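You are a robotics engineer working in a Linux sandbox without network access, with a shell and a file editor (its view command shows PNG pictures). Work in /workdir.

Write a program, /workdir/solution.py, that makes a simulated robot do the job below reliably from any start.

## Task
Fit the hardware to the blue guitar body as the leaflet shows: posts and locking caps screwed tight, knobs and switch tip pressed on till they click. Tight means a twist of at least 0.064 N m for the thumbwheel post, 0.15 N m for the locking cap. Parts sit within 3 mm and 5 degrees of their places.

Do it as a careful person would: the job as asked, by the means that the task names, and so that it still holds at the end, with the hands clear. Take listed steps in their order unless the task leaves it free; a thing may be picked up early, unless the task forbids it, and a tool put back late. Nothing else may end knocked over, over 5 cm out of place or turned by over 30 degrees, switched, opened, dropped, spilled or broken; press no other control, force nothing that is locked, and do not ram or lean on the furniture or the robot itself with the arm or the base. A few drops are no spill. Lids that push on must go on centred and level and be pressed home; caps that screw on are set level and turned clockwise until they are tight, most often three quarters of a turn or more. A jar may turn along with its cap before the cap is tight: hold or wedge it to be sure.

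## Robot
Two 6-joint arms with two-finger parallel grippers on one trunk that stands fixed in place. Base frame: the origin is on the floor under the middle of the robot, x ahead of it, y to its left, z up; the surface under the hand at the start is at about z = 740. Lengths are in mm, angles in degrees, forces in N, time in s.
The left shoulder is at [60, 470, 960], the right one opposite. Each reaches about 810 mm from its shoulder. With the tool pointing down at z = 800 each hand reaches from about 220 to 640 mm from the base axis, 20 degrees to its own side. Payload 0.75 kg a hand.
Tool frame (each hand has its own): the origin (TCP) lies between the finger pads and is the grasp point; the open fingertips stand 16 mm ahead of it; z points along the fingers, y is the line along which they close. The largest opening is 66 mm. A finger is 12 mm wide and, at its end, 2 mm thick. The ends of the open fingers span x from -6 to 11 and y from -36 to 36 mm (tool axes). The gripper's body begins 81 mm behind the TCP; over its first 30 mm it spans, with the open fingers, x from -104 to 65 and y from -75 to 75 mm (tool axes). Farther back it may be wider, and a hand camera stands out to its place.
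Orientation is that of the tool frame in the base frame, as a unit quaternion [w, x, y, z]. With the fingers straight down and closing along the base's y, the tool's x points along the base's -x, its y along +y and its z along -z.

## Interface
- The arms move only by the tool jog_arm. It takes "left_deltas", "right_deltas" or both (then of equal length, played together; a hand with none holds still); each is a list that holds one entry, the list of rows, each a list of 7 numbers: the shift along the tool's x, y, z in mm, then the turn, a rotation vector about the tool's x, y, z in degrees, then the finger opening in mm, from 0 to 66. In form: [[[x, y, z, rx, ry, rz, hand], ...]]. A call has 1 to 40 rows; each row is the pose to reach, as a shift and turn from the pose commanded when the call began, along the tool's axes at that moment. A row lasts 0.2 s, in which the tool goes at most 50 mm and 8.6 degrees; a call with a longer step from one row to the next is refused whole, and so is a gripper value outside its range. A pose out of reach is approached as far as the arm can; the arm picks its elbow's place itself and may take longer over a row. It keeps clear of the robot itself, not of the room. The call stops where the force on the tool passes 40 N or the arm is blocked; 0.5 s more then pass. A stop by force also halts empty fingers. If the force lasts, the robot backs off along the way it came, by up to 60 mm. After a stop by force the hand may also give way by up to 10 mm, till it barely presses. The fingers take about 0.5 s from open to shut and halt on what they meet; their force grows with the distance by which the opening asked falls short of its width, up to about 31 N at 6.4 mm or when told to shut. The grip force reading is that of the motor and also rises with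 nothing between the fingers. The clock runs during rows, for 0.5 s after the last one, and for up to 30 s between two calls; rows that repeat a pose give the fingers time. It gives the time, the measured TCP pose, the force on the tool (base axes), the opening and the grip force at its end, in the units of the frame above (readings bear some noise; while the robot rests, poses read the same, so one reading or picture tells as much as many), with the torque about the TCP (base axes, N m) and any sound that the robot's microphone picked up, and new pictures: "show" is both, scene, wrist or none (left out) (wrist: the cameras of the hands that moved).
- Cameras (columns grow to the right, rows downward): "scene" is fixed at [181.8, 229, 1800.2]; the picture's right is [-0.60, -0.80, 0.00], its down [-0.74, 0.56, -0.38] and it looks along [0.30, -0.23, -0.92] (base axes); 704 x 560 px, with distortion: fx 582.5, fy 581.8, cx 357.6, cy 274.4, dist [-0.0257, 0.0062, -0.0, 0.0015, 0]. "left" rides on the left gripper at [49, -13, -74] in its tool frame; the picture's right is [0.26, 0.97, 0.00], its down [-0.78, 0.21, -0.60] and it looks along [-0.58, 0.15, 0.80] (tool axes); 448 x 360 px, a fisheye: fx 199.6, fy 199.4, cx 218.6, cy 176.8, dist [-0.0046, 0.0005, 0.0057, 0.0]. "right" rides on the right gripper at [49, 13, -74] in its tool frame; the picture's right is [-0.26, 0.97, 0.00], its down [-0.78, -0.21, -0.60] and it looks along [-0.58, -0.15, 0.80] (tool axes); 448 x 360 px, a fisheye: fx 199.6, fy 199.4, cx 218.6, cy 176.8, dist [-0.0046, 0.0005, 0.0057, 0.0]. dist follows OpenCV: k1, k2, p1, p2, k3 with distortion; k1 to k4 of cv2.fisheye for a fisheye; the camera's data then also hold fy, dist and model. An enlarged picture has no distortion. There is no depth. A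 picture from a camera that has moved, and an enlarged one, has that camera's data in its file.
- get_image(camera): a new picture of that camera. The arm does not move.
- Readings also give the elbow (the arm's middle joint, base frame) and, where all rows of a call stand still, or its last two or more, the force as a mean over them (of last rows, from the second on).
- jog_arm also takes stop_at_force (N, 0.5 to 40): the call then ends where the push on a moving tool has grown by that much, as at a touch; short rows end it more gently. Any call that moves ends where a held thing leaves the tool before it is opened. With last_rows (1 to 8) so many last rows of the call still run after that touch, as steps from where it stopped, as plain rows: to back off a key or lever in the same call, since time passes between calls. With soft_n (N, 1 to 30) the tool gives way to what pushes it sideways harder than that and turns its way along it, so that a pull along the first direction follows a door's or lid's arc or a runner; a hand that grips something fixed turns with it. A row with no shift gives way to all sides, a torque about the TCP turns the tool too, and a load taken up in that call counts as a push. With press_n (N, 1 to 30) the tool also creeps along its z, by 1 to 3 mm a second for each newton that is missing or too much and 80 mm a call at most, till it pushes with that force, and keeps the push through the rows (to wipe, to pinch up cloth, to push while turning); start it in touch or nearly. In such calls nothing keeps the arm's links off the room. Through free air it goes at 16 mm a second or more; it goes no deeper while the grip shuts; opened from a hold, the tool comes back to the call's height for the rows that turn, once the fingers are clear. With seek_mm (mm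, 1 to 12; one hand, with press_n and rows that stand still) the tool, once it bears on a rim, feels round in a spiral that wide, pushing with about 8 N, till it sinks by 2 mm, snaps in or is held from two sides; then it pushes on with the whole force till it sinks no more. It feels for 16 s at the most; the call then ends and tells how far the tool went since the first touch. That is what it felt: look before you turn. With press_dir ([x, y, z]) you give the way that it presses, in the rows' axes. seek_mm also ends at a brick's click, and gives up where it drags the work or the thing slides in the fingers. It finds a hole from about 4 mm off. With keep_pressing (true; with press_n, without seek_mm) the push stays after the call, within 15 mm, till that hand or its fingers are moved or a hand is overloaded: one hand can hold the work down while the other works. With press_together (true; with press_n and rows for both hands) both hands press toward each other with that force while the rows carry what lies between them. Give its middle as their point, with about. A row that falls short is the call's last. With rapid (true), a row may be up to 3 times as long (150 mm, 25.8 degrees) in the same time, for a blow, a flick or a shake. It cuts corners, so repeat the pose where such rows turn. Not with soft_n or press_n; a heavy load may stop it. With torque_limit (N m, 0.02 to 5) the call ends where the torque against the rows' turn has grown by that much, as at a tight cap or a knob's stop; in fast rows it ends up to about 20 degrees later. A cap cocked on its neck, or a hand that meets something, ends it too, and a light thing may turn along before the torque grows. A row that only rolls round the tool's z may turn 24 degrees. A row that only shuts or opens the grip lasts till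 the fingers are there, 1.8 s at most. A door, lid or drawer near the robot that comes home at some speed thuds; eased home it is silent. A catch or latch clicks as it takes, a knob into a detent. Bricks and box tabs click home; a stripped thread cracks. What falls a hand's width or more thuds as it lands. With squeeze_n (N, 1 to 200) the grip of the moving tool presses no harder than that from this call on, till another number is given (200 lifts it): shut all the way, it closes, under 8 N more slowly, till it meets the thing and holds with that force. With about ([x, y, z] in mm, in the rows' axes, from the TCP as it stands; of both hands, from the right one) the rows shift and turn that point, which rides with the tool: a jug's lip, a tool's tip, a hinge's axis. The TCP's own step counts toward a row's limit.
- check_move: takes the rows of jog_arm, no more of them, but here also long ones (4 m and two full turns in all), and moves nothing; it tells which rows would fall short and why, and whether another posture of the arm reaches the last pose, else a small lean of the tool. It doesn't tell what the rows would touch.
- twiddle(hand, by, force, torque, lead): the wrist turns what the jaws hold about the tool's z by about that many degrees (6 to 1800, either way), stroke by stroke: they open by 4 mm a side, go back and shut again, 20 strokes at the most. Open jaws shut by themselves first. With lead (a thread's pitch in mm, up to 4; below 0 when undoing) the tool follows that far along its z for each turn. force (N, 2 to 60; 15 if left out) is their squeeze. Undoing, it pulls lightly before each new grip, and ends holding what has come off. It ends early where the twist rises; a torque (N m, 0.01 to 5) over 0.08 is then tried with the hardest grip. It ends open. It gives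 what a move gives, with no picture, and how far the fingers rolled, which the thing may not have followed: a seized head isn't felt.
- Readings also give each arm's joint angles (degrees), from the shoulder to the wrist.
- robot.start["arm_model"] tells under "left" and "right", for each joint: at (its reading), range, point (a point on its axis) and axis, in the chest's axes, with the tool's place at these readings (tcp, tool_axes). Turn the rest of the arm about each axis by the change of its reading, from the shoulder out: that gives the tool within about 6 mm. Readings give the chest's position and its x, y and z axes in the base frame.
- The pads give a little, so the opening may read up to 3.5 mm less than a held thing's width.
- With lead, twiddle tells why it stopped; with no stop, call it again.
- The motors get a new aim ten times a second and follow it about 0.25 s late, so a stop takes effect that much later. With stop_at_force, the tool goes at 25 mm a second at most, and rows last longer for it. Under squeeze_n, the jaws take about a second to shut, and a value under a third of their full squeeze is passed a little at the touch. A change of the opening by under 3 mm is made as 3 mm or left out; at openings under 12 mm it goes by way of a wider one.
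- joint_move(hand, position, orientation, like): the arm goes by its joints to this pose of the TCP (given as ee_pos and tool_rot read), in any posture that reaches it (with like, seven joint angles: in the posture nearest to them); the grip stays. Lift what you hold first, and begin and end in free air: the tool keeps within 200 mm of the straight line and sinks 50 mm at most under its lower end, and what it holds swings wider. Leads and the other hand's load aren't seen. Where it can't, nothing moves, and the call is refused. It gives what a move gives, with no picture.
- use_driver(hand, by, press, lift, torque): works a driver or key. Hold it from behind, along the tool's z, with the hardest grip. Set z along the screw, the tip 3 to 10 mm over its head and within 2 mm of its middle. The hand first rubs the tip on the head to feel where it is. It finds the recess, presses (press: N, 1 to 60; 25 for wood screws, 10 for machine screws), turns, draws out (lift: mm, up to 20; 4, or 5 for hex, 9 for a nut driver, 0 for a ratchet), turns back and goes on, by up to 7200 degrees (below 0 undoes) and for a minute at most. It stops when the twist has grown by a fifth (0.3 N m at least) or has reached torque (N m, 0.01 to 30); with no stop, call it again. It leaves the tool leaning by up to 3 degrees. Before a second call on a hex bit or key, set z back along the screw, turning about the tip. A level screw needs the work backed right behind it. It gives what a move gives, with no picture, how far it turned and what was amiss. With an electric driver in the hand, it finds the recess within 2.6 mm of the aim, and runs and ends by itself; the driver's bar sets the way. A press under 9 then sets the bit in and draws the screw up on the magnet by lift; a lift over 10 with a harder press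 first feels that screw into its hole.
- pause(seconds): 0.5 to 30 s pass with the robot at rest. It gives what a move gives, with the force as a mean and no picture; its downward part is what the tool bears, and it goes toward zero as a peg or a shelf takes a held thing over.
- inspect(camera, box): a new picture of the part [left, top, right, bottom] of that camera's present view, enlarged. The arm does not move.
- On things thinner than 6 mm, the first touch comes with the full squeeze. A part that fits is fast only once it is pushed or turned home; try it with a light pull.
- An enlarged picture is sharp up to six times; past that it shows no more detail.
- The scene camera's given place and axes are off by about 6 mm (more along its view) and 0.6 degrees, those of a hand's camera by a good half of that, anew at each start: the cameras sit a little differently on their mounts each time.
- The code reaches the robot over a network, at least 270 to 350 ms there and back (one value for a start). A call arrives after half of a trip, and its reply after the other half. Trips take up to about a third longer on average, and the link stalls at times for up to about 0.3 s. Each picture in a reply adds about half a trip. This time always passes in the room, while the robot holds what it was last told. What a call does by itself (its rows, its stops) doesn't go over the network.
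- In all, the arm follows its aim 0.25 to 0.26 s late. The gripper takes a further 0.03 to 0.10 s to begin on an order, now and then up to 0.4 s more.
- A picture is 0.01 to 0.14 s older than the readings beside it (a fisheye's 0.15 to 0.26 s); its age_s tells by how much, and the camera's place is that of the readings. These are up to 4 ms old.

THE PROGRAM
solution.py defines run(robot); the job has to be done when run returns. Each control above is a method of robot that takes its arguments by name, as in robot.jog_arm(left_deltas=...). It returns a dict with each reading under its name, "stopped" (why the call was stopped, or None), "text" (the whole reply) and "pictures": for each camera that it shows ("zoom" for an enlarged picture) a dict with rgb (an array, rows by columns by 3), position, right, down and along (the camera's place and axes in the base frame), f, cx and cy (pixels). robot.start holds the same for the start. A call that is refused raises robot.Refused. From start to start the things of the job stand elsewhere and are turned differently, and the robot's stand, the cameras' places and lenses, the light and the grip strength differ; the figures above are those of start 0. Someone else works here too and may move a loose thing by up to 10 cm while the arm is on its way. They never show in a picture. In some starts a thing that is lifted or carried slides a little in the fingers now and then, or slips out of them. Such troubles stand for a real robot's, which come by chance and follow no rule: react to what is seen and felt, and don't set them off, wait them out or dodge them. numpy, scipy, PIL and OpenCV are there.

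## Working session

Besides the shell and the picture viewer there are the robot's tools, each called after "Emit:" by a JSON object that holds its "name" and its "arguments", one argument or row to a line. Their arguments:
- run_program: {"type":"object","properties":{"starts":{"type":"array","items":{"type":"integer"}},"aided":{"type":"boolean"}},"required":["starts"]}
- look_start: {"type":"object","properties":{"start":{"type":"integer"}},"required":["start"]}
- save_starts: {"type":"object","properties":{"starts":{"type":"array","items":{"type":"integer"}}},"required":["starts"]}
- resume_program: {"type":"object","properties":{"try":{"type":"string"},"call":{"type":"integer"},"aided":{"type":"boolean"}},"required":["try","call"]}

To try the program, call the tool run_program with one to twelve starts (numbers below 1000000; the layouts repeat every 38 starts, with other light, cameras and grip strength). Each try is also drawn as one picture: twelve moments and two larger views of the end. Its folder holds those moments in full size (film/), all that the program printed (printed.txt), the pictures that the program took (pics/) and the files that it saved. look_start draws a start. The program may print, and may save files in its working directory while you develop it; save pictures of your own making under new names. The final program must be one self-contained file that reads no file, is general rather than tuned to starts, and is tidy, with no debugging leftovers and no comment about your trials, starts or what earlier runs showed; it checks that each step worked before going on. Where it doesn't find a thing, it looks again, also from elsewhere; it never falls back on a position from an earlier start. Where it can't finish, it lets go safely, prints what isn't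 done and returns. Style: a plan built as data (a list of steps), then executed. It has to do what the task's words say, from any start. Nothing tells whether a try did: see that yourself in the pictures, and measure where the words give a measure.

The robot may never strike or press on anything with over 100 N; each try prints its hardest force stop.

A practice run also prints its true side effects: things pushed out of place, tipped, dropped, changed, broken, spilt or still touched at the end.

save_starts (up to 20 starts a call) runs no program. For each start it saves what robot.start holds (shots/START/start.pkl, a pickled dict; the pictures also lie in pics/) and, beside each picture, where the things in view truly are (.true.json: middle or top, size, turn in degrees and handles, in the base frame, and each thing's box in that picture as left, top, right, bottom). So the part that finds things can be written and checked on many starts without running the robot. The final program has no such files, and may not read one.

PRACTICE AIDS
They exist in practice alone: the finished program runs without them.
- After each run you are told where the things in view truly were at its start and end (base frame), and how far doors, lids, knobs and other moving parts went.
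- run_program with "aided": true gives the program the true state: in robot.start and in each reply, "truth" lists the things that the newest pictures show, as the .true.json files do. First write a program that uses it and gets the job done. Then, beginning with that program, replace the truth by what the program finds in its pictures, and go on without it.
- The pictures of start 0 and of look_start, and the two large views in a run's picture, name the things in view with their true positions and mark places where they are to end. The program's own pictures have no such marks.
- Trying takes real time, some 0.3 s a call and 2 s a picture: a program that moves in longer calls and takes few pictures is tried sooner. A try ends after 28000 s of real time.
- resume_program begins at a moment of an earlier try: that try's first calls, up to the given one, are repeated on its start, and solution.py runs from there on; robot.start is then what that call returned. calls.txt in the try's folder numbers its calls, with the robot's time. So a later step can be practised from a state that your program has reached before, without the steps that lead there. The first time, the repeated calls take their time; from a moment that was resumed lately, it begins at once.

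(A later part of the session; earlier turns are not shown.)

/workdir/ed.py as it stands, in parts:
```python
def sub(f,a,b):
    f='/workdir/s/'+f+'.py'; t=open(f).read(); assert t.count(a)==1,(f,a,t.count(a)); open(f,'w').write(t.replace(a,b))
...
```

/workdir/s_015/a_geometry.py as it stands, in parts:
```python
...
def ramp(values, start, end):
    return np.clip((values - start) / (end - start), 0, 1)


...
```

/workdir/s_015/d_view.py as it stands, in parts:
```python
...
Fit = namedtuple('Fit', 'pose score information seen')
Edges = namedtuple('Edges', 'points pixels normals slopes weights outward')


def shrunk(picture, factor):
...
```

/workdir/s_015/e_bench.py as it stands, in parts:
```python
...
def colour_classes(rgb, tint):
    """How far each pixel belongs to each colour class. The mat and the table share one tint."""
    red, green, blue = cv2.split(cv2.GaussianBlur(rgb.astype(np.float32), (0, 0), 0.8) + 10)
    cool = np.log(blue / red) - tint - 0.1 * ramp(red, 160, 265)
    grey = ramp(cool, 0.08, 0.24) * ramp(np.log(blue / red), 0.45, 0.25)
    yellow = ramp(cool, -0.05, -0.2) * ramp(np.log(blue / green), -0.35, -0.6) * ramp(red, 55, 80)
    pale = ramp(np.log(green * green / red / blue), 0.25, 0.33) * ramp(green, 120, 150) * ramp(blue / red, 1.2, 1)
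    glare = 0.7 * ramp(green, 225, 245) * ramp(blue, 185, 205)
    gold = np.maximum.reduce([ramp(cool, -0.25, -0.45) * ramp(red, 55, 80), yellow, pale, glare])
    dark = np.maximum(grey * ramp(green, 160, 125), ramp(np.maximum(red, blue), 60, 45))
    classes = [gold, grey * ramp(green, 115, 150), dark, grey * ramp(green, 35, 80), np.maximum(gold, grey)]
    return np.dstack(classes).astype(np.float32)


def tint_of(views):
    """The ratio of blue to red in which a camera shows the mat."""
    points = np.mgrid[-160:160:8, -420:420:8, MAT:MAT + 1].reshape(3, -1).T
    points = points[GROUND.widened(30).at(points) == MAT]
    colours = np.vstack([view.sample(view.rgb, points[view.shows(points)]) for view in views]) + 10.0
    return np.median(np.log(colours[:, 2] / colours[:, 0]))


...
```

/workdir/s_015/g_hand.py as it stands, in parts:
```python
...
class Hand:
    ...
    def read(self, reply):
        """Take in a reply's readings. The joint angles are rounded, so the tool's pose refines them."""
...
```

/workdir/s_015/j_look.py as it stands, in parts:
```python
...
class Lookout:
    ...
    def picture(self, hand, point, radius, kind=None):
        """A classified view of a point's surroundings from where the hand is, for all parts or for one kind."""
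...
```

```bash
cd /workdir && cat s/c_catalogue.py off.py ed.py; cat t23.py t24.py t25.py
```

```text
# ----------------------------------------------------------------- catalogue

OUTLINE = np.array([
    (98.7, 177.8), (89.1, 183.2), (74.9, 189.2), (63.2, 192.7), (50.5, 195.3), (39.2, 196.8), (22.7, 197.6),
    (6.3, 197.1), (-4.2, 196.2), (-26.3, 192.0), (-66.3, 180.8), (-97.8, 173.1), (-105.5, 170.5), (-113.7, 166.3),
    (-121.0, 160.9), (-127.0, 154.7), (-133.2, 145.9), (-138.6, 133.8), (-142.1, 121.3), (-144.7, 109.4),
    (-146.6, 90.9), (-146.0, 73.8), (-144.9, 65.8), (-142.0, 51.5), (-136.0, 33.6), (-126.9, 16.0), (-112.5, -3.2),
    (-105.5, -14.8), (-99.8, -27.6), (-96.3, -40.2), (-95.3, -47.5), (-94.9, -56.9), (-96.1, -69.3), (-99.5, -81.8),
    (-108.5, -105.4), (-110.2, -113.8), (-111.6, -124.9), (-111.4, -137.4), (-109.4, -148.8), (-105.6, -157.3),
    (-100.6, -161.8), (-96.7, -163.1), (-91.1, -163.2), (-86.4, -162.0), (-81.3, -159.7), (-76.7, -156.2),
    (-72.5, -152.2), (-63.5, -138.5), (-59.0, -133.2), (-53.9, -130.4), (-48.6, -130.8), (-45.7, -132.5),
    (-41.6, -136.2), (-39.2, -139.7), (-36.8, -144.4), (-34.2, -155.7), (-33.8, -170.5), (-33.1, -177.7),
    (-31.1, -183.6), (-27.8, -189.7), (-26.7, -183.3), (-27.1, -129.0), (-26.2, -125.4), (-24.2, -124.4),
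    (-21.5, -124.2), (24.0, -124.2), (26.5, -125.5), (27.6, -128.0), (27.5, -180.8), (27.2, -185.8), (30.4, -186.8),
    (32.0, -184.6), (34.4, -179.9), (36.5, -164.8), (37.6, -161.1), (40.5, -158.4), (43.9, -158.1), (47.1, -159.3),
    (50.4, -160.9), (55.5, -166.9), (57.4, -170.8), (59.9, -177.1), (64.2, -195.8), (67.6, -201.7), (72.0, -206.2),
    (75.6, -207.9), (79.2, -208.9), (84.0, -209.0), (89.4, -208.0), (93.8, -206.0), (96.9, -203.8), (99.9, -200.7),
    (103.4, -196.5), (108.3, -184.2), (111.7, -169.1), (113.5, -151.7), (113.6, -133.3), (112.2, -116.4),
    (109.1, -98.9), (105.7, -86.9), (99.5, -69.7), (97.0, -60.1), (95.6, -48.7), (95.9, -37.9), (99.3, -24.5),
    (104.4, -12.7), (113.5, 2.2), (127.2, 20.8), (133.2, 32.2), (136.9, 41.0), (141.0, 53.4), (143.8, 65.3),
    (145.5, 77.7), (146.0, 92.3), (144.6, 106.5), (142.1, 118.7), (138.4, 130.7), (133.4, 142.4), (127.1, 152.7),
    (117.8, 163.4), (107.6, 172.0),])
MAT, TABLE, WALL = -44.0, -53.0, -630
CAVITIES = [(0, 0), (0, -88)]
BUSHINGS = [(43, 44), (-43, 44)]
STUDS = [(43, 92), (-43, 92)]
POTS = [(-92, 18), (-108, 72), (-92, 128)]
SWITCH = (78, -144)
POCKETS = (np.arange(6) - 2.5) * 10.5

BODY = Shape([], [np.c_[OUTLINE, np.zeros(len(OUTLINE))]] + [oblong(35.5, 19.5, 0, at) for at in CAVITIES], 4)
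BODY_BLOCK = Shape([block(150, 200, MAT, -0.5)], spacing=100)
NECK_POCKET = block(28, 33, MAT, -16, (0, -157))
MAT_BOARD = block(169, 429, TABLE, MAT, (0, -4))
RACKS = [block(9, 84, MAT, -39.6, (-125, 321)), block(6, 40, MAT, -30, (-14.8, -283.6)),
         lathe((1.5, MAT), (1.5, -35.5), at=(-134.5, -257), sides=8)]
BUSHING = Shape([], [circle(6.5, 0.15), circle(2.7, 0.15)], 0.7)
STUD = Shape([lathe((7, 0), (7, 2)), lathe((2.8, 2), (2.8, 21.8), (2.2, 22.6))])
POT = Shape([lathe((2.9, 2.8), (2.9, 14.6), (2.2, 15.4))], spacing=0.7)
LEVER = Shape([lathe((16, 0), (16, 0.8)), lathe((6.9, 0.8), (6.9, 4.3)), lathe((1.7, 4.3), (1.7, 15))])
CAVITY = Shape([], [oblong(35.5, 19.5, 0)], 2)
LANDMARKS = joined((BODY, 0, [(0, 0)]), (BUSHING, 0, BUSHINGS), (STUD, 0, STUDS), (POT, 0, POTS), (LEVER, 0, [SWITCH]),
                   spacing=3)


GOLD, LIGHT, DARK, CHROME, PART = range(5)      # colour classes; PART is any of them

# A way to pinch a part: the closing axis, the width, the faces' half length and heights,
# how far along that axis their middle lies, and how much it is to be avoided.
Grip = namedtuple('Grip', 'axis width half low high offset toll', defaults=[0, 0])


class Kind:
    """A sort of part. Its origin is the middle of its underside, and x runs along it.

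    paint: its colour, or pairs of a colour and a coarse convex piece.
    rests: the turns from upright in which it may be set down; odd_rests: others in which it may be found.
    """

    def __init__(self, name, solids, paint, rests, grips, outlines=(), odd_rests=()):
        self.name, self.grips = name, [Grip(*grip) for grip in grips]
        self.colours, self.pieces = zip(*paint) if isinstance(paint, list) else ((paint,) * len(solids), solids)
        self.corners = np.vstack(self.pieces)
        self.middle = Z * self.corners[:, 2].max() / 2
        self.radius = norm(self.corners - self.middle, axis=1).max()
        self.round, self.large = self.grips[0].half == 0, self.radius > 30
        self.shape = Shape(solids, outlines, max(self.radius / 20, 0.5))
        self.screen = Shape(self.pieces, spacing=100)
        self.steady_rests = [turn(rest) for rest in rests]
        self.rests = self.steady_rests + [turn(rest) for rest in odd_rests]

    def resting(self, rest, heading, at, level):
        """Its pose when it lies on a level with its middle over a point."""
        rotation = turn(Z * heading) @ rest
        return pose(np.r_[at[:2] - (rotation @ self.middle)[:2], level - (self.corners @ rotation[2]).min()], rotation)

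    def headings(self, rest, step):
        """The headings, a step apart, at which it looks different."""
        standing = abs(rest[2, 2]) > 0.99
        return [0] if standing and self.round else np.arange(0, 180 if standing else 360, step)

    def turns(self):
        """Turns spread evenly over all the ways in which it may lie or lean."""
        rests = [turn(Y * tilt) @ turn(Z * side) for tilt in np.arange(0, 181, 22.5)
                 for sides in [1 if self.round else max(round(6 * np.sin(np.radians(tilt))) // 2 * 2, 1)]
                 for side in np.arange(sides) * 180 / sides]
        return [turn(Z * heading) @ rest for rest in rests for heading in self.headings(rest, 10 if self.large else 20)]

    def resembles(self, other):
        return 0.5 < other.radius / self.radius < 2

    def shares_hue(self, other):
        return (GOLD in self.colours) == (GOLD in other.colours)

    def rivals(self):
        """The other kinds that may be taken for this one."""
        return [other for other in KINDS
                if other is not self and self.resembles(other) and set(self.colours) & set(other.colours)]


def pickup(name, colour):
    bobbins = [block(35, 9.45, 23.3, 26.1, (0, y), 9.44) for y in (9.45, -9.45)]
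    poles = [circle(2.35, 26.9, ((k - 2.5) * 10.1, y), 12) for k in range(6) for y in (9.45, -9.45)]
    return Kind(name, [block(35, 19, 0, 2.5), block(34.3, 18.5, 2.5, 23.3, radius=7), *bobbins],
                [(DARK, block(34.2, 18.9, 0, 23.3, radius=7)), (colour, block(35, 18.9, 23.3, 26.1, radius=9.4))],
                [0 * Y], [(Y, 38, 25, 14, 26), (Z, 26.5, 12, -6, 6, 13.3, 3)], poles)


RING_BARS = [block(4.7, 23.5, 0, 7, (x, 0)) for x in (40.3, -40.3)] + [block(45, 2, 0, 7, (0, y)) for y in (21.5, -21.5)]
WHEEL = lathe((10.25, 9.8), (10.9, 10.8), (10.9, 14.9), (10.25, 15.9))
STEMS = [lathe((1.73, 0), (2.37, 0.8), (2.37, 9.8), sides=20), lathe((2, 15.9), (2, 25.9), (1.13, 27.05), sides=20)]

BLACK_PICKUP, CREAM_PICKUP = pickup('black pickup', DARK), pickup('cream pickup', LIGHT)
RING = Kind('pickup ring', [block(45, 23.5, 0, 7, radius=3)], [(LIGHT, bar) for bar in RING_BARS],
            [0 * Y], [(Y, 47, 40, 0, 7), (X, 9.4, 15, 0, 7, 40.3, 1)], [oblong(35.6, 19.55, 7)])
POST = Kind('thumbwheel post', [WHEEL] + STEMS * 3,         # the stems count threefold: they tell its ends apart
            [(CHROME, lathe((radius, low), (radius, high), sides=sides))
             for radius, low, high, sides in ((2.3, 0, 9.8, 8), (11, 10.1, 15.6, 20), (2, 15.9, 27, 8))],
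            [90 * Y, 47 * Y], [(Y, 22, 0, 10, 15.6), (Y, 4, 0, 19, 26, 0, 5), (Z, 6.1, 4, 5, 10.5, 12.85, 3)],
            odd_rests=[131 * Y])
BRIDGE = Kind('bridge', [block(51, 7.9, 0, 5.7, radius=6.9), block(34.5, 8, 5.7, 11.8, radius=1)], CHROME,
              [0 * Y], [(Y, 16, 33, 0, 12), (Z, 11.8, 8, -6, 6, 5.9, 3)],
              [oblong(4.25, 3.4, 11.8, (x, 0)) for x in POCKETS] + [circle(2.5, 5.7, (x, 0), 16) for x in (43, -43)])
SADDLE = Kind('saddle', [np.vstack([block(3.95, 3.2, 0, 11.3), oblong(3.85, 0.65, 13.9)])], GOLD,
              [0 * Y, 90 * X, 90 * Y], [(Y, 6.4, 4, 3, 11.3), (X, 8, 3, 3, 12), (Z, 13.9, 1, -4, 4, 6.95, 3)])
TAILPIECE = Kind('tailpiece', [block(53, 8.8, 0, 12.8, radius=7.9)], CHROME,
                 [0 * Y], [(Y, 17.6, 42, 0, 12), (Z, 12.8, 8, -6, 6, 6.4, 3)],
                 [circle(3.9, 12.8, (x, 0), 16) for x in (43, -43)])
CAP = Kind('locking cap', [lathe((10.1, 0), (10.1, 10.6), (9, 11.9))], [(GOLD, lathe((10.1, 0), (10.1, 11.9), sides=20))],
           [0 * Y, 90 * Y], [(Y, 20, 0, 0, 10.5), (Z, 11.9, 6, -6, 6, 5.95, 3)],
           [circle(3.3, 0, sides=16)[::-1]], odd_rests=[180 * Y])
KNOB = Kind('knob', [lathe((12.4, 0), (11.9, 15.5), (10.5, 17))],
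            [(DARK, lathe((12.4, 0), (11.7, 16.8), sides=20)), (CHROME, lathe((8.1, 16.8), (8.1, 17), sides=12))],
            [0 * Y, 88 * Y], [(Y, 24.4, 0, 0, 15), (Z, 17, 7, -7, 7, 8.5, 3)],
            [circle(8.1, 17.05), circle(4.2, 0, sides=16)[::-1]], odd_rests=[180 * Y])
TIP = Kind('switch tip', [lathe((4.1, 0), (5.05, 13.3), (4.1, 17.9))],
           [(GOLD, lathe((4.1, 0), (5.05, 13.3), (4.1, 17.9), sides=12))],
           [86 * Y, 0 * Y], [(Y, 10, 0, 5, 15), (Z, 17.9, 3, -3, 3, 8.95, 3)],
           [circle(2.75, 0, sides=16)[::-1]], odd_rests=[180 * Y])
KINDS = [BLACK_PICKUP, CREAM_PICKUP, RING, POST, BRIDGE, SADDLE, TAILPIECE, CAP, KNOB, TIP]
from d import *
exec(open('/workdir/exp/rec.py').read().split('def brief')[0].replace("np.set_printoptions","(lambda **k:0)"))
def brief(p): return '%s %s t%.0f h%.0f sc%.2f' % (p.kind.name, middle_of(p).round(1), angle_between(p.pose[:3, 2], Z), bearing(p.pose[:3, 0 if abs(p.pose[2, 2]) > .9 else 2]), p.score)
def load(path):
    class U(pickle.Unpickler):
        def persistent_load(s,k): return None if k=='robot' else globals()[k]
        def find_class(s,m,n): return globals()[n.split('.')[0]] if 'run_path' in m or m in('prog','__main__') else super().find_class(m,n)
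    f=U(open(path,'rb')).load()
    for h in f.hands: h.__dict__.setdefault('setbacks',[])
    return f
def pics_of(run):
    C=[l.split() for l in open(f'/workdir/runs/{run}/calls.txt')]
    Z_=sorted(glob.glob(f'/workdir/runs/{run}/pics/*_zoom.png'),key=lambda f:int(f.split('/')[-1].split('_')[0]))
    return dict(zip([int(c[0]) for c in C if c[3]=='inspect'],Z_))
def pic(f): return {**json.load(open(f[:-3]+'json')),'rgb':np.array(Image.open(f).convert('RGB'))}
def stream(f):
    L=[]
    if os.path.exists(f):
        with open(f,'rb') as h:
            while True:
                try: L.append(pickle.load(h))
                except EOFError: break
    return L
class Run:
    def __init__(s,run):
        s.run=run; s.P=pics_of(run); s.S={r[0]:r for r in stream(f'/workdir/runs/{run}/seen.pkl')}; s.F=stream(f'/workdir/runs/{run}/fits.pkl')
    def view(s,n,known=None):
        _,side,cam,tool,tint,w,o,scr,*size=s.S[n]; p=pic(s.P[n]); p=shrunk(p,size[0]/len(p['rgb'])) if size else p
        v=View(p,cam,[(old_gripper(w),tool,.5 if o<w else 2) if os.environ.get('OLD') else (gripper_shape(w+1.2),tool,float(os.environ.get('MARGIN',.4))) if o<w-2 else (gripper_shape(w),tool,1.5)]+[(eval(k),T,m) for k,T,m in scr if k],tint); v.tool=tool; v.n=n; v.side=side; v.run=s.run
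        if known is not None: classify(v,known)
        return v
def small(im,n=300): return cv2.resize(np.clip(im,0,255).astype(np.uint8),(n,n),interpolation=cv2.INTER_AREA)
def cls(v): return v.classes*255*(.4+.6*v.free[...,None])+30*v.free[...,None]
def label(im,t): cv2.putText(im,t,(3,14),0,.42,(0,0,0),3); cv2.putText(im,t,(3,14),0,.42,(255,255,255),1); return im
def coarser(v,p,finest=float(os.environ.get('FINE',4))):
    w=View(shrunk({'rgb':v.rgb,'f':v.focal[0],'cx':v.centre[0],'cy':v.centre[1]},finest/scale_at(v,p)),v.camera,v.screens,v.tint); w.tool=v.tool; return w
def cls(v): return np.dstack([v.classes[...,0],np.maximum(v.classes[...,1],.5*v.classes[...,3]),v.classes[...,2]])*255*(.4+.6*v.free[...,None])+30*v.free[...,None]
def old_gripper(opening):
    points = finger_points(opening).reshape(2, -1, 3)
    return Shape([*points, block(45, 90, -110, -75, (-10, 0))], spacing=50)
def sub(f,a,b):
    f='/workdir/s/'+f+'.py'; t=open(f).read(); assert t.count(a)==1,(f,a,t.count(a)); open(f,'w').write(t.replace(a,b))
def between(f,a,b,new):
    f='/workdir/s/'+f+'.py'; t=open(f).read(); assert t.count(a)==1,(f,a,t.count(a)); i=t.index(a); j=t.index(b,i+1) if b else len(t); open(f,'w').write(t[:i]+new+t[j:])
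from off import *
import re, multiprocessing as mp
def work(run):
    R=Run(run); out=[]
    L=[re.sub(r' +',' ',l.rstrip()).replace('[ ','[') for l in open(f'runs/{run}/dev.txt')]
    # pickups as last seen well before the first pick
    P=[]
    for l in L:
        if 'STEP 0' in l: end=int(re.match(r'\[(\d+)',l)[1]); break
        m=re.search(r'again (black|cream) pickup \[(.*?)\] t(\d+) h(\S+) sc(\S+)',l)
        if m: P.append((m[1],np.array(m[2].split(),float),float(m[4])))
    for name,mid,h in P:
        T=pose(mid,turn(Z*h)); pts=apply(T,[(x,y,13) for x in (-30,-20,-10,0,10,20,30) for y in (-15,-4,4,15) if abs(x)<30 or abs(y)<10])
        for n in R.S:
            if n>end+12 or n not in R.P: continue
            v=R.view(n)
            if v.shows(pts).mean()<.9: continue
            c=np.median(v.sample(v.rgb,pts),axis=0); out.append((run,n,name,c,angle_between(v.eye-mid,Z),v.tint))
    return out
with mp.Pool(2) as P: O=sum(P.map(work,[d[5:] for d in sorted(glob.glob('runs/01[345]_start*'))]),[])
import collections
G=collections.defaultdict(lambda:collections.defaultdict(list))
for o in O: G[o[0]][o[2]].append(int(o[3][1]))
for r,g in G.items(): print(r,'black',sorted(g['black']),'cream',sorted(g['cream']))
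exec(open('t23.py').read().split('with mp.Pool')[0].replace("out.append((run,n,name,c,angle_between(v.eye-mid,Z),v.tint))","""
            g=np.mgrid[-160:160:8,-420:420:8,MAT:MAT+1].reshape(3,-1).T; g=g[(GROUND.widened(30).at(g)==MAT)&(norm(g[:,:2]-mid[:2],axis=1)<120)]; g=g[v.shows(g)]
            out.append((run,n,name,c,np.median(v.sample(v.rgb,g),axis=0) if len(g)>20 else np.full(3,np.nan)))""").replace("c=np.median(v.sample(v.rgb,pts),axis=0); ","c=np.median(v.sample(v.rgb,pts),axis=0)"))
with mp.Pool(2) as P: O=sum(P.map(work,[d[5:] for d in sorted(glob.glob('runs/01[45]_start*'))]),[])
import collections
G=collections.defaultdict(lambda:collections.defaultdict(list))
for o in O: G[o[0]][o[2]].append('%d:%d/%.0f'%(o[1],o[3][1],o[4][0]))
for r,g in G.items(): print(r,'black',*g['black'],'| cream',*g['cream'])
from off import *
R=Run('015_start24'); f=load(glob.glob('runs/015_start24/state_*_12.pkl')[0])
PL={p[0]:p for p in stream('runs/015_start24/places.pkl')}
def V(n):
    v=R.view(n)
    if n in PL: v.camera=PL[n][2]
    single_out(v,SADDLE,f.bench.solids(lambda p:SADDLE.shares_hue(p.kind))); return v
guess=pose((-29.3,44,21.5),turn(Y*-50))@pose(-SADDLE.middle); ims=[]
for ns in ((775,778,782),(785,788,792),(794,796),(819,821),(889,891)):
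    vs=[V(n) for n in ns]; r=fit(vs,SADDLE.shape,guess,[2,2,2,8,8,8],10); b=borne_out(SADDLE,guess,vs)
    print(ns,'joint',round(r.score,2),apply(r.pose,SADDLE.middle),turn_of(r.pose),'borne',brief(b),'colour',[round(float(colour_score(SADDLE,b.pose,v)),2) for v in vs],'edges',[round(fit([v],SADDLE.shape,b.pose,[1,1,1,2,2,2],2*scale_at(v,b.pose[:3,3])).score,2) for v in vs])
    t=time.time(); g=loose_guesses(SADDLE,vs[0],np.array([-26.25,44,22.]),12); print('    guesses',[brief(x) for x in g[:3]]); print('    tri',brief(triangulated(g,vs[:2])),'%.1f s'%(time.time()-t))
    ims+=[small(draw(vs[0],[(SADDLE.shape,b.pose)],str(ns),2)),small(cls(vs[0]))]
save('a',tile(ims,4))
```

```bash
cd /workdir && grep -n "tint" s/*.py exp/rec.py off.py mock.py d.py | cut -c1-200; cat mock.py | head -120
```

```text
s/d_view.py:19:    def __init__(self, picture, camera, screens=(), tint=0.0):
s/d_view.py:20:        self.rgb, self.camera, self.screens, self.tint = picture['rgb'], camera, list(screens), tint
s/e_bench.py:51:def colour_classes(rgb, tint):
s/e_bench.py:52:    """How far each pixel belongs to each colour class. The mat and the table share one tint."""
s/e_bench.py:54:    cool = np.log(blue / red) - tint - 0.1 * ramp(red, 160, 265)
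s/e_bench.py:65:def tint_of(views):
s/e_bench.py:114:            cool = np.log(blue / red) - view.tint
s/e_find.py:26:    view.classes = colour_classes(view.rgb, view.tint)
s/e_find.py:41:    view.classes = colour_classes(view.rgb, view.tint)
s/g_hand.py:78:        self.tint, self.lens_shifts = 0.0, []
s/g_hand.py:111:        view = View(picture, self.model.camera(self.joints), [(gripper_shape(width), self.tool, margin), *screens], self.tint)
s/j_look.py:101:        hand.tint = tint_of(views)
s/j_look.py:103:            view.tint = hand.tint
exp/rec.py:57:wrap(Lookout, 'calibrate', lambda r, b, s, h: say('calibrated', h.side, len(r), h.model.errors, 'tint %.2f' % h.tint))
exp/rec.py:97:        pickle.dump((Rec.n, h.side, v.camera, v.tool, v.tint, h.width, h.opening, [(next((_name(k) + '.screen' for k in KINDS if k.screen is sh), None) or _name(sh), T, m) for sh, T, m i
off.py:28:        _,side,cam,tool,tint,w,o,scr,*size=s.S[n]; p=pic(s.P[n]); p=shrunk(p,size[0]/len(p['rgb'])) if size else p
off.py:29:        v=View(p,cam,[(old_gripper(w),tool,.5 if o<w else 2) if os.environ.get('OLD') else (gripper_shape(w+1.2),tool,float(os.environ.get('MARGIN',.4))) if o<w-2 else (gripper_shape(w),tool
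off.py:36:    w=View(shrunk({'rgb':v.rgb,'f':v.focal[0],'cx':v.centre[0],'cy':v.centre[1]},finest/scale_at(v,p)),v.camera,v.screens,v.tint); w.tool=v.tool; return w
"""mock.py STATE steps : run steps against a kinematic stand-in (no vision) to catch slips in the code"""
from off import *
import traceback
class Mock:
    class Refused(Exception): pass
    def __init__(s,f): s.f=f; s.cmd={h.side:forward(h.joints) for h in f.hands}; s.w={h.side:h.width for h in f.hands}; s.t=0; s.n=0; s.want=20; s.turns=0; s.pic=pic(sorted(glob.glob('/workdir/runs/011_start0/pics/*zoom.png'))[0])
    def reply(s,stopped=None,text=''):
        r={'text':text,'stopped':stopped}; s.n+=1
        for h in s.f.hands:
            q=backward(s.cmd[h.side]); q=q-h.offset(q,0); T=forward(q); h.mockq=q
            r.update({f'{h.side}_joint angles':np.insert(q*h.fold,2,0),f'{h.side}_ee_pos':T[:3,3]+h.base,f'{h.side}_tool_rot':np.roll(Rotation.from_matrix(T[:3,:3]).as_quat(),1),f'{h.side}_grip_width':s.w[h.side]})
        return r
    def jog_arm(s,**k):
        side='left' if 'left_deltas' in k else 'right'; rows=np.array(k[side+'_deltas'][0]); assert np.isfinite(rows).all() and len(rows)<=40; json.dumps(k)
        s.cmd[side]=s.cmd[side]@pose(rows[-1,:3],turn(rows[-1,3:6])); s.w[side]=rows[-1,6] or s.want; s.t+=len(rows)*.2+.9
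        if 'torque_limit' in k and sys._getframe(3).f_locals['self'].turned>1440: return s.reply('torque')
        return s.reply(None,'snap' if sys._getframe(2).f_code.co_name=='push' else '')
    def joint_move(s,hand,position,orientation):
        h=next(h for h in s.f.hands if h.side==hand); s.cmd[hand]=pose(position-h.base,Rotation.from_quat(np.roll(orientation,-1)).as_matrix()); return s.reply()
    def inspect(s,camera,box):
        h=next(h for h in s.f.hands if h.side==camera); C=pose(np.median(h.lens_shifts,axis=0))@forward(h.joints)@MOUNTS[camera]; s.t+=.6
        return {'pictures':{'zoom':{**s.pic,'position':C[:3,3]+h.base,'right':C[:3,0],'down':C[:3,1],'along':C[:3,2]}}}
def fit(views,shape,start,spread,reach,expected=None): return Fit(start,.7,np.eye(6),50)
def again(self,hand,part):
    self.bench.forget(part); v=hand.zoom(ball(middle_of(part),20)); part=Found(part.kind,part.pose if part.score else raised(part.pose,rise_to_rest(part.kind,part.pose)),.7); self.bench.note([part]); return part,v
Lookout.look_again=again
_pick=Fitter.pick
def pick(s,kind,tr,tool): M.want=tr.width-1; return _pick(s,kind,tr,tool)
Fitter.pick=pick
_sp=Fitter.sight_place
def sp(s,st):
    v=_sp(s,st); d=v.eye-st.place(st.seat)[:3,3]; LOG.append('%s%.0f/%.0f'%(s.out[0].side[0],angle_between(d,Z),norm(d))); return v
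Fitter.sight_place=sp
_bs=best_stroke
def best_stroke(*a):
    r=_bs(*a); LOG.append('stroke %s %d lean %.0f'%(r[0].side,5*len(r[1])-5,angle_between(r[1][0][:3,2],-Z))); return r
_plan=plan
def plan(*a):
    r=_plan(*a); r and LOG.append('[%s %s %.0f>%.0f]'%(r.hand.side[0],'F' if r.final else 'via',angle_between((r.source@r.grasp)[:3,2],-Z),angle_between((r.target@r.grasp)[:3,2],-Z))); return r
import d; d.fit,d.plan,d.best_stroke=fit,plan,best_stroke
class _T(Twist):
    def withdraw(s,**k): LOG.append('n%d/%.0f'%(s.strokes,s.turned)); return super().withdraw(**k)
d.Twist=_T
def state(path):
    f=load(path); f.bench.loose=[Found(p.kind,p.pose,p.score) for p in f.bench.loose]; f.bench.fitted=[Found(p.kind,p.pose,1) for p in f.bench.fitted]; return f
if __name__=='__main__':
    f=state(sys.argv[1]); M=Mock(f)
    for h in f.hands: h.robot=M; h.aim=None; h.learn=lambda *a:0; h.lead[:,1]*=.1
    for k in eval(sys.argv[2]):
        LOG=[]; t=time.process_time(); t0=M.t
        try: f.carry_out(PLAN[k])
        except Trouble as e: print('TROUBLE',e)
        print(k,PLAN[k].name,'sim %.0f cpu %.0f'%(M.t-t0,time.process_time()-t),*LOG,flush=True)
    if len(sys.argv)>3: exec(sys.argv[3])
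```

```bash
cd /workdir && cat s/i_plan.py s/a_geometry.py
```

```text
# ------------------------------------------------------------------ planning

Grasps = namedtuple('Grasps', 'tools widths costs')          # tool poses in the part's frame
Transfer = namedtuple('Transfer', 'hand grasp width opening source target final')
GAP = 3.0            # between a part and each open finger
SET_DOWN_COST = 4.0
SKEWS = list(itertools.product((0, 10, -10, 20, -20, 30, -30, 40, -40), (0, 8, -8, 16, -16)))      # yaw, roll
TILTS = [turn(45 * X), turn(60 * Y)]        # a part that is let go at such a tilt falls upright


def opening_for(width):
    """The opening with which the fingers pass a width. They cannot stop at a narrower one than 12 mm."""
    return np.clip(width + 2 * GAP, 12.4, 66)


@functools.cache
def grasps_of(kind):
    """Every way to pinch a part, with a cost that grows as the pads cover less of it."""
    tools, widths, costs, surface = [], [], [], Shape(kind.pieces, spacing=2).points
    for axis, width, half, low, high, offset, toll in kind.grips:
        up = X if axis[2] else Z
        along, middle = np.cross(axis, up), axis * offset + up * (low + high) / 2
        face = np.array([a * along + z * up for a in np.arange(-half, half + 0.1) if abs(a) < 12
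                         for z in np.arange(low + 0.25, high, 0.5)])
        fingers, covers = gripper_shape(opening_for(width)), []
        for lean, side in itertools.product(np.arange(0, 360, 7.5), (1, -1)):
            ahead = turn(axis * lean) @ -up
            rotation = np.c_[np.cross(side * axis, ahead), side * axis, ahead]
            for depth, shift in itertools.product((-3, -1.5, 0, 1.5, 3, 5), (-2, 0, 2)):
                tips = middle + depth * ahead + shift * rotation[:, 0]
                across, behind = abs((tips - face) @ rotation[:, 0]), (tips - face) @ ahead
                cover = (ramp(behind, 0.3, 2.5) * ramp(behind, 14, 6) * ramp(across, 6.5, 3)).sum()
                tools.append(pose(tips - rotation @ PINCH, rotation))
                clear = not fingers.contains(apply(inverse(tools[-1]), surface), 1.2).any()
                covers.append(clear * cover * (1 - 0.03 * abs(shift)))
        widths += [width] * len(covers)
        shares = np.array(covers) / max(covers)
        costs += [*np.where(shares > 0.3, 2 * (1 - shares) + toll, np.inf)]
    good = np.isfinite(costs)
    return Grasps(np.array(tools)[good], np.array(widths)[good], np.array(costs)[good])


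def lies_round(kind, place):
    """Whether a round part lies on its side."""
    return kind.round and abs(place[2, 2]) < np.cos(np.radians(35))


def alike(kind, place):
    """The poses in which a part lies just as it does in this one."""
    if lies_round(kind, place):
        side = unit(np.cross(Z, place[:3, 2]))
        place = pose(place[:3, 3], np.c_[np.cross(side, place[:3, 2]), side, place[:3, 2]])
    step = 15 if kind.round and not lies_round(kind, place) else 180
    return [place @ pose(rotation=turn(Z * angle)) for angle in range(0, 360, step)]


def nearest_alike(kind, place, other):
    """Of the poses in which a part looks the same, the one nearest to another."""
    relative = place[:3, :3].T @ other[:3, :3]
    angle = np.degrees(np.arctan2(relative[1, 0] - relative[0, 1], relative[0, 0] + relative[1, 1]))
    return place @ pose(rotation=turn(Z * (angle if kind.round else 180 * round(angle / 180))))


class Station:
    """A place where a part lies or could be put, and what each hand's grasps cost there.

    skews: turns by which the fingers may meet the part askew; it gives way as they shut.
    watched: whether the hand's camera needs a good view of it.
    slack: how much farther than usual the tool may lean.
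    """

    def __init__(self, kind, place, hands, grasps, toll=0.0, skews=((0, 0),), watched=False, slack=0):
        middle, rolls = apply(place, kind.middle), lies_round(kind, place)
        axis = 1.75 * Z if rolls else X
        self.places = np.array([moved_about(other @ moved_about(np.eye(4), kind.middle, np.r_[0, 0, 0, axis * roll]),
                                            middle, np.r_[0, 0, 0, Z * yaw])
                                for other in alike(kind, place) for yaw, roll in skews])
        yaws, tilts = np.tile(np.abs(skews), (len(self.places) // len(skews), 1)).T[..., None]
        askew = yaws / 15 + (not rolls) * tilts / 6
        self.grasps, self.checked = grasps, False
        self.openings = opening_for(grasps.widths + 6 * np.ceil(askew).clip(0, 2) + kind.large * 16 * ramp(yaws, 20, 40))
        tools = self.places[:, None] @ grasps.tools
        lean = np.degrees(np.arccos(np.clip(-tools[..., 2, 2], -1, 1)))
        self.usable = (lean < 60 + slack) & (abs(tools[..., 2, 1]) < 0.5 + slack / 100)
        self.tools = tools[self.usable]
        self.costs = np.full((len(hands), *lean.shape), np.inf)
        for costs, hand in zip(self.costs, hands):
            joints, strain = hand.model.strain(self.tools)
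            for tool in [tool for other, tool in hand.setbacks if other is kind and norm(tool[:3, 3] - middle) < 70]:
                strain += 3 * ramp(norm(self.tools[:, :3, :3] - tool[:3, :3], axis=(1, 2)), 0.8, 0.2)
            twist = np.nan_to_num(abs(joints[:, [3, 5]])).sum(axis=1)
            slant = np.degrees(np.arccos(unit((self.tools @ hand.model.mount)[:, :3, 3] - place[:3, 3])[:, 2]))
            costs[self.usable] = (toll + strain + (lean[self.usable] / 60) ** 2 + twist / 600
                                  + 0.3 * ramp(slant, 45, 80) + 1.4 * watched * ramp(slant, 25, 80))
        self.costs += askew * (1 if kind.large else 3)

    def check(self, obstacles):
        """Add what the surroundings cost. This is slow, so it is done only for promising stations."""
        openings = self.openings[self.usable]
        reached, added = np.isfinite(self.costs[:, self.usable]).any(axis=0), np.zeros(len(openings))
        for opening in set(openings):
            chosen = np.flatnonzero(reached & (openings == opening))
            for batch in np.array_split(chosen, len(chosen) // 1000 + 1):
                added[batch] = obstacles.tightness(self.tools[batch], opening)
        self.costs[:, self.usable] += added
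        self.checked = True
        return self

    def best(self, hand_number=0, grasp_number=0):
        """The part's pose and the fingers' opening that suit a hand and a grasp best."""
        number = self.costs[hand_number, :, grasp_number].argmin()
        return self.places[number], self.openings[number, grasp_number]


def resting_stations(kind, rests, obstacles, hands, grasps, slack=0):
    """Roomy places to set a part down, on the mat or the body: handy ones for each hand, and some for all."""
    grid = np.mgrid[-170:170:8, -430:430:8].reshape(2, -1).T
    stations = []
    for level, toll in ((MAT, 0), (0, 1.5)):
        bare = (abs(obstacles.relief.heights - level) < 0.01) & ((BODY_FACE.heights == 0) | (level == MAT))
        room = Relief(cv2.distanceTransform(bare.astype(np.uint8), cv2.DIST_L2, 3))
        points = grid[room.at(grid) > 10]
        ranges = np.array([norm(points - hand.model.shoulder[:2, 3], axis=1) for hand in hands])
        for rest in rests:
            for heading in kind.headings(rest, 30):
                outline = apply(kind.resting(rest, heading, np.zeros(2), 0), kind.shape.points[::7])[:, :2]
                spare = room.at(points[:, None] + outline).min(axis=1)
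                for reach in [*abs(ranges - 420)] * (level == MAT) + [ranges.max(axis=0)] * 2:
                    costs = np.where(spare > 5, reach / 50 + 4 * ramp(spare, 45, 5), np.inf)
                    if np.isfinite(costs).any():
                        best = costs.argmin()
                        stations.append(Station(kind, kind.resting(rest, heading, points[best], level), hands, grasps,
                                                toll / 2 + ramp(spare[best], 30, 5), slack=slack))
                        spare[norm(points - points[best], axis=1) < 50] = 0
    return stations


def cheapest_route(source, stops, targets):
    """The stations on the cheapest way from the source to any target, and the first leg's hand and grasp."""
    stations, ends = [source, *stops, *targets], 1 + len(stops)
    costs = np.array([(station.costs.min(axis=1) + station.grasps.costs / 2).ravel() for station in stations])
    remaining = np.full(len(stations), np.inf)
    for _ in range(5):
        remaining[0], remaining[ends:] = np.inf, 0
        onward = costs + remaining[:, None]
        totals = costs + onward.min(axis=0)
        choices = totals.argmin(axis=1)
        remaining, following = totals.min(axis=1) + SET_DOWN_COST, onward.argmin(axis=0)[choices]
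    route = [following[0]] if np.isfinite(remaining[0]) else []
    while route and route[-1] < ends and len(route) < 6:
        route.append(following[route[-1]])
    return [stations[index] for index in route], divmod(choices[0], len(source.grasps.costs))


def first_transfer(source, stops, targets, hands, obstacles, final):
    """The first leg of the cheapest route that the surroundings allow, if there is one."""
    route, leg = cheapest_route(source, stops, targets)
    while unchecked := [station for station in route if not station.checked]:
        for station in unchecked:
            station.check(obstacles)
        route, leg = cheapest_route(source, stops, targets)
    if not route:
        return None
    (place, least), grasp = source.best(*leg), source.grasps.tools[leg[1]]
    opening = min(np.minimum(least + np.array([0, 2.5, 5]), 66),
                  key=lambda wide: obstacles.tightness(place @ grasp, wide) - 0.05 * wide)
    return Transfer(hands[leg[0]], grasp, source.grasps.widths[leg[1]], opening, place, route[0].best(*leg)[0],
                    final and len(route) == 1)


def plan(part, goal, hands, obstacles):
    """The first of the transfers that take a part to its goal, by way of set-downs if need be. None if there are none."""
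    kind, grasps = part.kind, grasps_of(part.kind)
    source = Station(kind, part.pose, hands, grasps).check(obstacles)
    if (source.costs.min(axis=1) + grasps.costs).min() > 6:
        source = Station(kind, part.pose, hands, grasps, skews=SKEWS).check(obstacles)
    target = Station(kind, goal, hands, grasps, watched=True).check(obstacles)
    direct = (source.costs.min(axis=1) + target.costs.min(axis=1) + grasps.costs).min()
    roundabout = direct > source.costs.min() + target.costs.min() + SET_DOWN_COST
    stops = resting_stations(kind, kind.steady_rests, obstacles, hands, grasps) if roundabout else []
    transfer = first_transfer(source, stops, [target], hands, obstacles, True)
    if transfer is None and part.pose[2, 2] < 0.5 and kind.large:
        stops = resting_stations(kind, [part.pose[:3, :3]], obstacles, hands, grasps)
        tilted = resting_stations(kind, TILTS, obstacles, hands, grasps, slack=25)
        transfer = first_transfer(source, stops, tilted, hands, obstacles, False)
    return transfer


def best_stroke(kind, place, hands, obstacles):
    """A hand, and the tool poses along which it turns a round part clockwise about its axis the farthest."""
    grip, leans = kind.grips[0], np.arange(-45, 46, 5)
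    grasps = np.array([pose((4 * sine, 0, 0.75 * grip.low + 0.25 * grip.high + 5 * abs(sine)), pointing(0, lean)) @ pose(-PINCH)
                       for lean, sine in zip(leans, np.sin(np.radians(leans)))])
    tools = place @ np.array([pose(rotation=turn(-Z * angle)) for angle in range(0, 360, 5)]) @ grasps[:, None]
    roomy, choices = obstacles.tightness(tools, opening_for(grip.width)) < 6, []
    for hand in hands:
        joints, strain = hand.model.strain(tools)
        onward = roomy & np.isfinite(strain) & (abs(np.roll(joints, -1, axis=1) - joints) < 20).all(axis=2)
        lengths = np.zeros(onward.shape, int)
        for _ in range(37):
            lengths = onward * (1 + np.roll(lengths, -1, axis=1))
        scores = np.log(lengths + 0.1) - (leans[:, None] / 55) ** 2
        grasp, first = np.unravel_index(scores.argmax(), scores.shape)
        choices.append((scores.max(), hand, np.roll(tools[grasp], -first, axis=0)[:lengths[grasp, first]]))
    _, hand, stroke = max(choices, key=lambda choice: choice[0])
    if len(stroke) < 5:
        raise Trouble('no hand can turn it')
    return hand, stroke


def best_press(point, hands, obstacles, idle):
    """A hand, and the most upright tool pose at which its shut fingertips rest on a point."""
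    tools, choices = np.tile(np.eye(4), (len(STANCES), 1, 1)), []
    edges = PINCH - X * 20 * STANCES[:, 2, :1].clip(-0.2, 0.2)
    tools[:, :3, :3], tools[:, :3, 3] = STANCES, point - np.einsum('nij,nj->ni', STANCES, edges)
    costs = obstacles.tightness(tools, 0) + 30 * (1 + STANCES[:, 2, 2])
    for hand in hands:
        joints, strain = hand.model.strain(tools)
        totals = costs + strain + (hand in idle) + np.nan_to_num(abs(joints - hand.joints)).max(axis=1) / 120
        choices.append((totals.min(), len(choices), hand, tools[totals.argmin()]))
    cost, _, hand, tool = min(choices)
    if np.isinf(cost):
        raise Trouble('no hand can press on it')
    return hand, tool
"""Fits the hardware to the guitar body.

All poses are 4 x 4 matrices in the guitar's frame: the origin is the middle of the
bridge pickup's cavity on the body's top, z points up and the neck lies toward -y.
Lengths are in mm, angles in degrees.
"""
import contextlib
import functools
import itertools
from collections import namedtuple

import cv2
import numpy as np
from scipy.optimize import least_squares
from scipy.spatial import ConvexHull
from scipy.spatial.transform import Rotation


class Trouble(Exception):
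    """A step did not work out."""


# ------------------------------------------------------------------ geometry

X, Y, Z = np.eye(3)
norm = np.linalg.norm


def unit(v):
    return np.asarray(v, float) / (norm(v, axis=-1, keepdims=True) + 1e-12)


def turn(vector):
    """The rotation matrix of a rotation vector."""
    return cv2.Rodrigues(np.radians(np.asarray(vector, float)))[0]


def turn_of(matrix):
    """The rotation vector of a rotation or pose matrix."""
    return Rotation.from_matrix(matrix[:3, :3]).as_rotvec(degrees=True)


def pose(place=(0, 0, 0), rotation=np.eye(3)):
    matrix = np.eye(4)
    matrix[:3, :3], matrix[:3, 3] = rotation, place
    return matrix


def inverse(matrix):
    return pose(-matrix[:3, :3].T @ matrix[:3, 3], matrix[:3, :3].T)


def apply(matrix, points):
    return np.asarray(points, float) @ matrix[:3, :3].T + matrix[:3, 3]


def moved(matrix, change):
    """A pose shifted by change[:3] and turned about its own origin by change[3:]."""
    return pose(matrix[:3, 3] + change[:3], turn(change[3:]) @ matrix[:3, :3])


def moved_about(matrix, point, change):
    """A pose turned about a point by change[3:], and shifted by change[:3]."""
    return moved(pose(point), change) @ pose(-point) @ matrix


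def change_to(goal, matrix):
    """The change that moves a pose to the goal."""
    return np.r_[goal[:3, 3] - matrix[:3, 3], turn_of(goal[:3, :3] @ matrix[:3, :3].T)]


def raised(matrix, height):
    return pose(Z * height) @ matrix


def spread_about(pivot, place, deviations):
    """The covariance of a pose that may shift along, and turn about, the axes of a pivot."""
    lever = np.kron(np.eye(2), pivot[:3, :3])
    lever[:3, 3:] = np.radians(np.cross(pivot[:3, :3].T, place[:3, 3] - pivot[:3, 3])).T
    return lever @ np.diag(np.square(deviations)) @ lever.T


def ball(point, radius):
    return point + radius * np.vstack([np.eye(3), -np.eye(3)])


def ramp(values, start, end):
    return np.clip((values - start) / (end - start), 0, 1)


def angle_between(a, b):
    return np.degrees(np.arccos(np.clip(unit(a) @ unit(b), -1, 1)))


def bearing(vector):
    return np.degrees(np.arctan2(vector[1], vector[0]))
```

```bash
cd /workdir && cat > e1.py <<'EOF'
from ed import *
sub('d_view',"Edges = namedtuple('Edges', 'points pixels normals slopes weights outward')\n",
"Edges = namedtuple('Edges', 'points pixels normals slopes weights outward')\nLight = namedtuple('Light', 'tint level', defaults=[0, 125])      # how a camera shows the mat: blue against red, and red\n")
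sub('d_view',"screens=(), tint=0.0):\n        self.rgb, self.camera, self.screens, self.tint = picture['rgb'], camera, list(screens), tint",
"screens=(), light=Light()):\n        self.rgb, self.camera, self.screens, self.light = picture['rgb'], camera, list(screens), light")
sub('e_bench',"def colour_classes(rgb, tint):","def colour_classes(rgb, light):")
sub('e_bench',"np.log(blue / red) - tint - 0.1","np.log(blue / red) - light.tint - 0.1")
sub('e_bench',"""    dark = np.maximum(grey * ramp(green, 160, 125), ramp(np.maximum(red, blue), 60, 45))
    classes = [gold, grey * ramp(green, 115, 150), dark,""","""    shade = green * min(Light().level / light.level, 1)
    dark = np.maximum(grey * ramp(shade, 160, 125), ramp(np.maximum(red, blue), 60, 45))
    classes = [gold, grey * ramp(shade, 115, 150), dark,""")
sub('e_bench','''def tint_of(views):
    """The ratio of blue to red in which a camera shows the mat."""''','''def light_in(views):
    """How a camera's views show the mat."""''')
sub('e_bench',"    return np.median(np.log(colours[:, 2] / colours[:, 0]))","    return Light(np.median(np.log(colours[:, 2] / colours[:, 0])), np.median(colours[:, 0]))")
sub('e_bench',"- view.tint","- view.light.tint")
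t=open('s/e_find.py').read().replace('view.tint','view.light'); open('s/e_find.py','w').write(t)
sub('g_hand',"self.tint, self.lens_shifts = 0.0, []","self.light, self.lens_shifts = Light(), []")
sub('g_hand',"*screens], self.tint)","*screens], self.light)")
sub('j_look',"""        hand.tint = tint_of(views)
        for view in views:
            view.tint = hand.tint""","""        hand.light = light_in(views)
        for view in views:
            view.light = hand.light""")
EOF
python3 e1.py && sed -i "s/'tint %.2f' % h.tint/'tint %.2f level %.0f' % h.light/; s/v.camera, v.tool, v.tint, h.width/v.camera, v.tool, tuple(v.light), h.width/" exp/rec.py && cat d.py | head -20; cat build.py
```

```text
import sys,pickle,json,os,glob,time
from PIL import Image
for _f in sorted(glob.glob('/workdir/s/*.py')): exec(compile(open(_f).read(),_f,'exec'))
np.set_printoptions(precision=2,suppress=True,linewidth=200)
def save(name,im): Image.fromarray(np.clip(im,0,255).astype(np.uint8)).save('/workdir/pics/'+name+'.png')
def tile(ims,n):
    h=max(i.shape[0] for i in ims); w=max(i.shape[1] for i in ims)
    W=np.zeros((h*((len(ims)+n-1)//n),w*n,3),np.uint8)
    for k,i in enumerate(ims):
        if i.ndim==2: i=np.dstack([i]*3)
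        W[k//n*h:k//n*h+i.shape[0],k%n*w:k%n*w+i.shape[1]]=np.clip(i,0,255)
    return W
def draw(v,items,text='',k=1,crop=None):
    im=cv2.resize(v.rgb,None,fx=k,fy=k,interpolation=cv2.INTER_CUBIC).copy()
    for i,(sh,T) in enumerate(items):
        e=v.edges_of(sh,T)
        for u in e.pixels: 
            a=np.round((u+.5)*k-.5).astype(int); im[a[1],a[0]]=[(0,255,0),(255,0,255),(0,255,255),(255,255,0)][i%4]
    if crop is not None:
        c,r=crop; c=np.clip((np.array(c)*k).astype(int),r,np.array(im.shape[1::-1])-r); im=im[c[1]-r:c[1]+r,c[0]-r:c[0]+r].copy()
import sys,glob
t=''.join(open(f).read() for f in sorted(glob.glob('/workdir/s/*.py')))
for a in sys.argv[1:]: t+='\n\n'+open(f'/workdir/exp/{a}.py').read()
open('/workdir/solution.py','w').write(t); compile(t,'solution.py','exec'); print(len(t.splitlines()),'lines')
```

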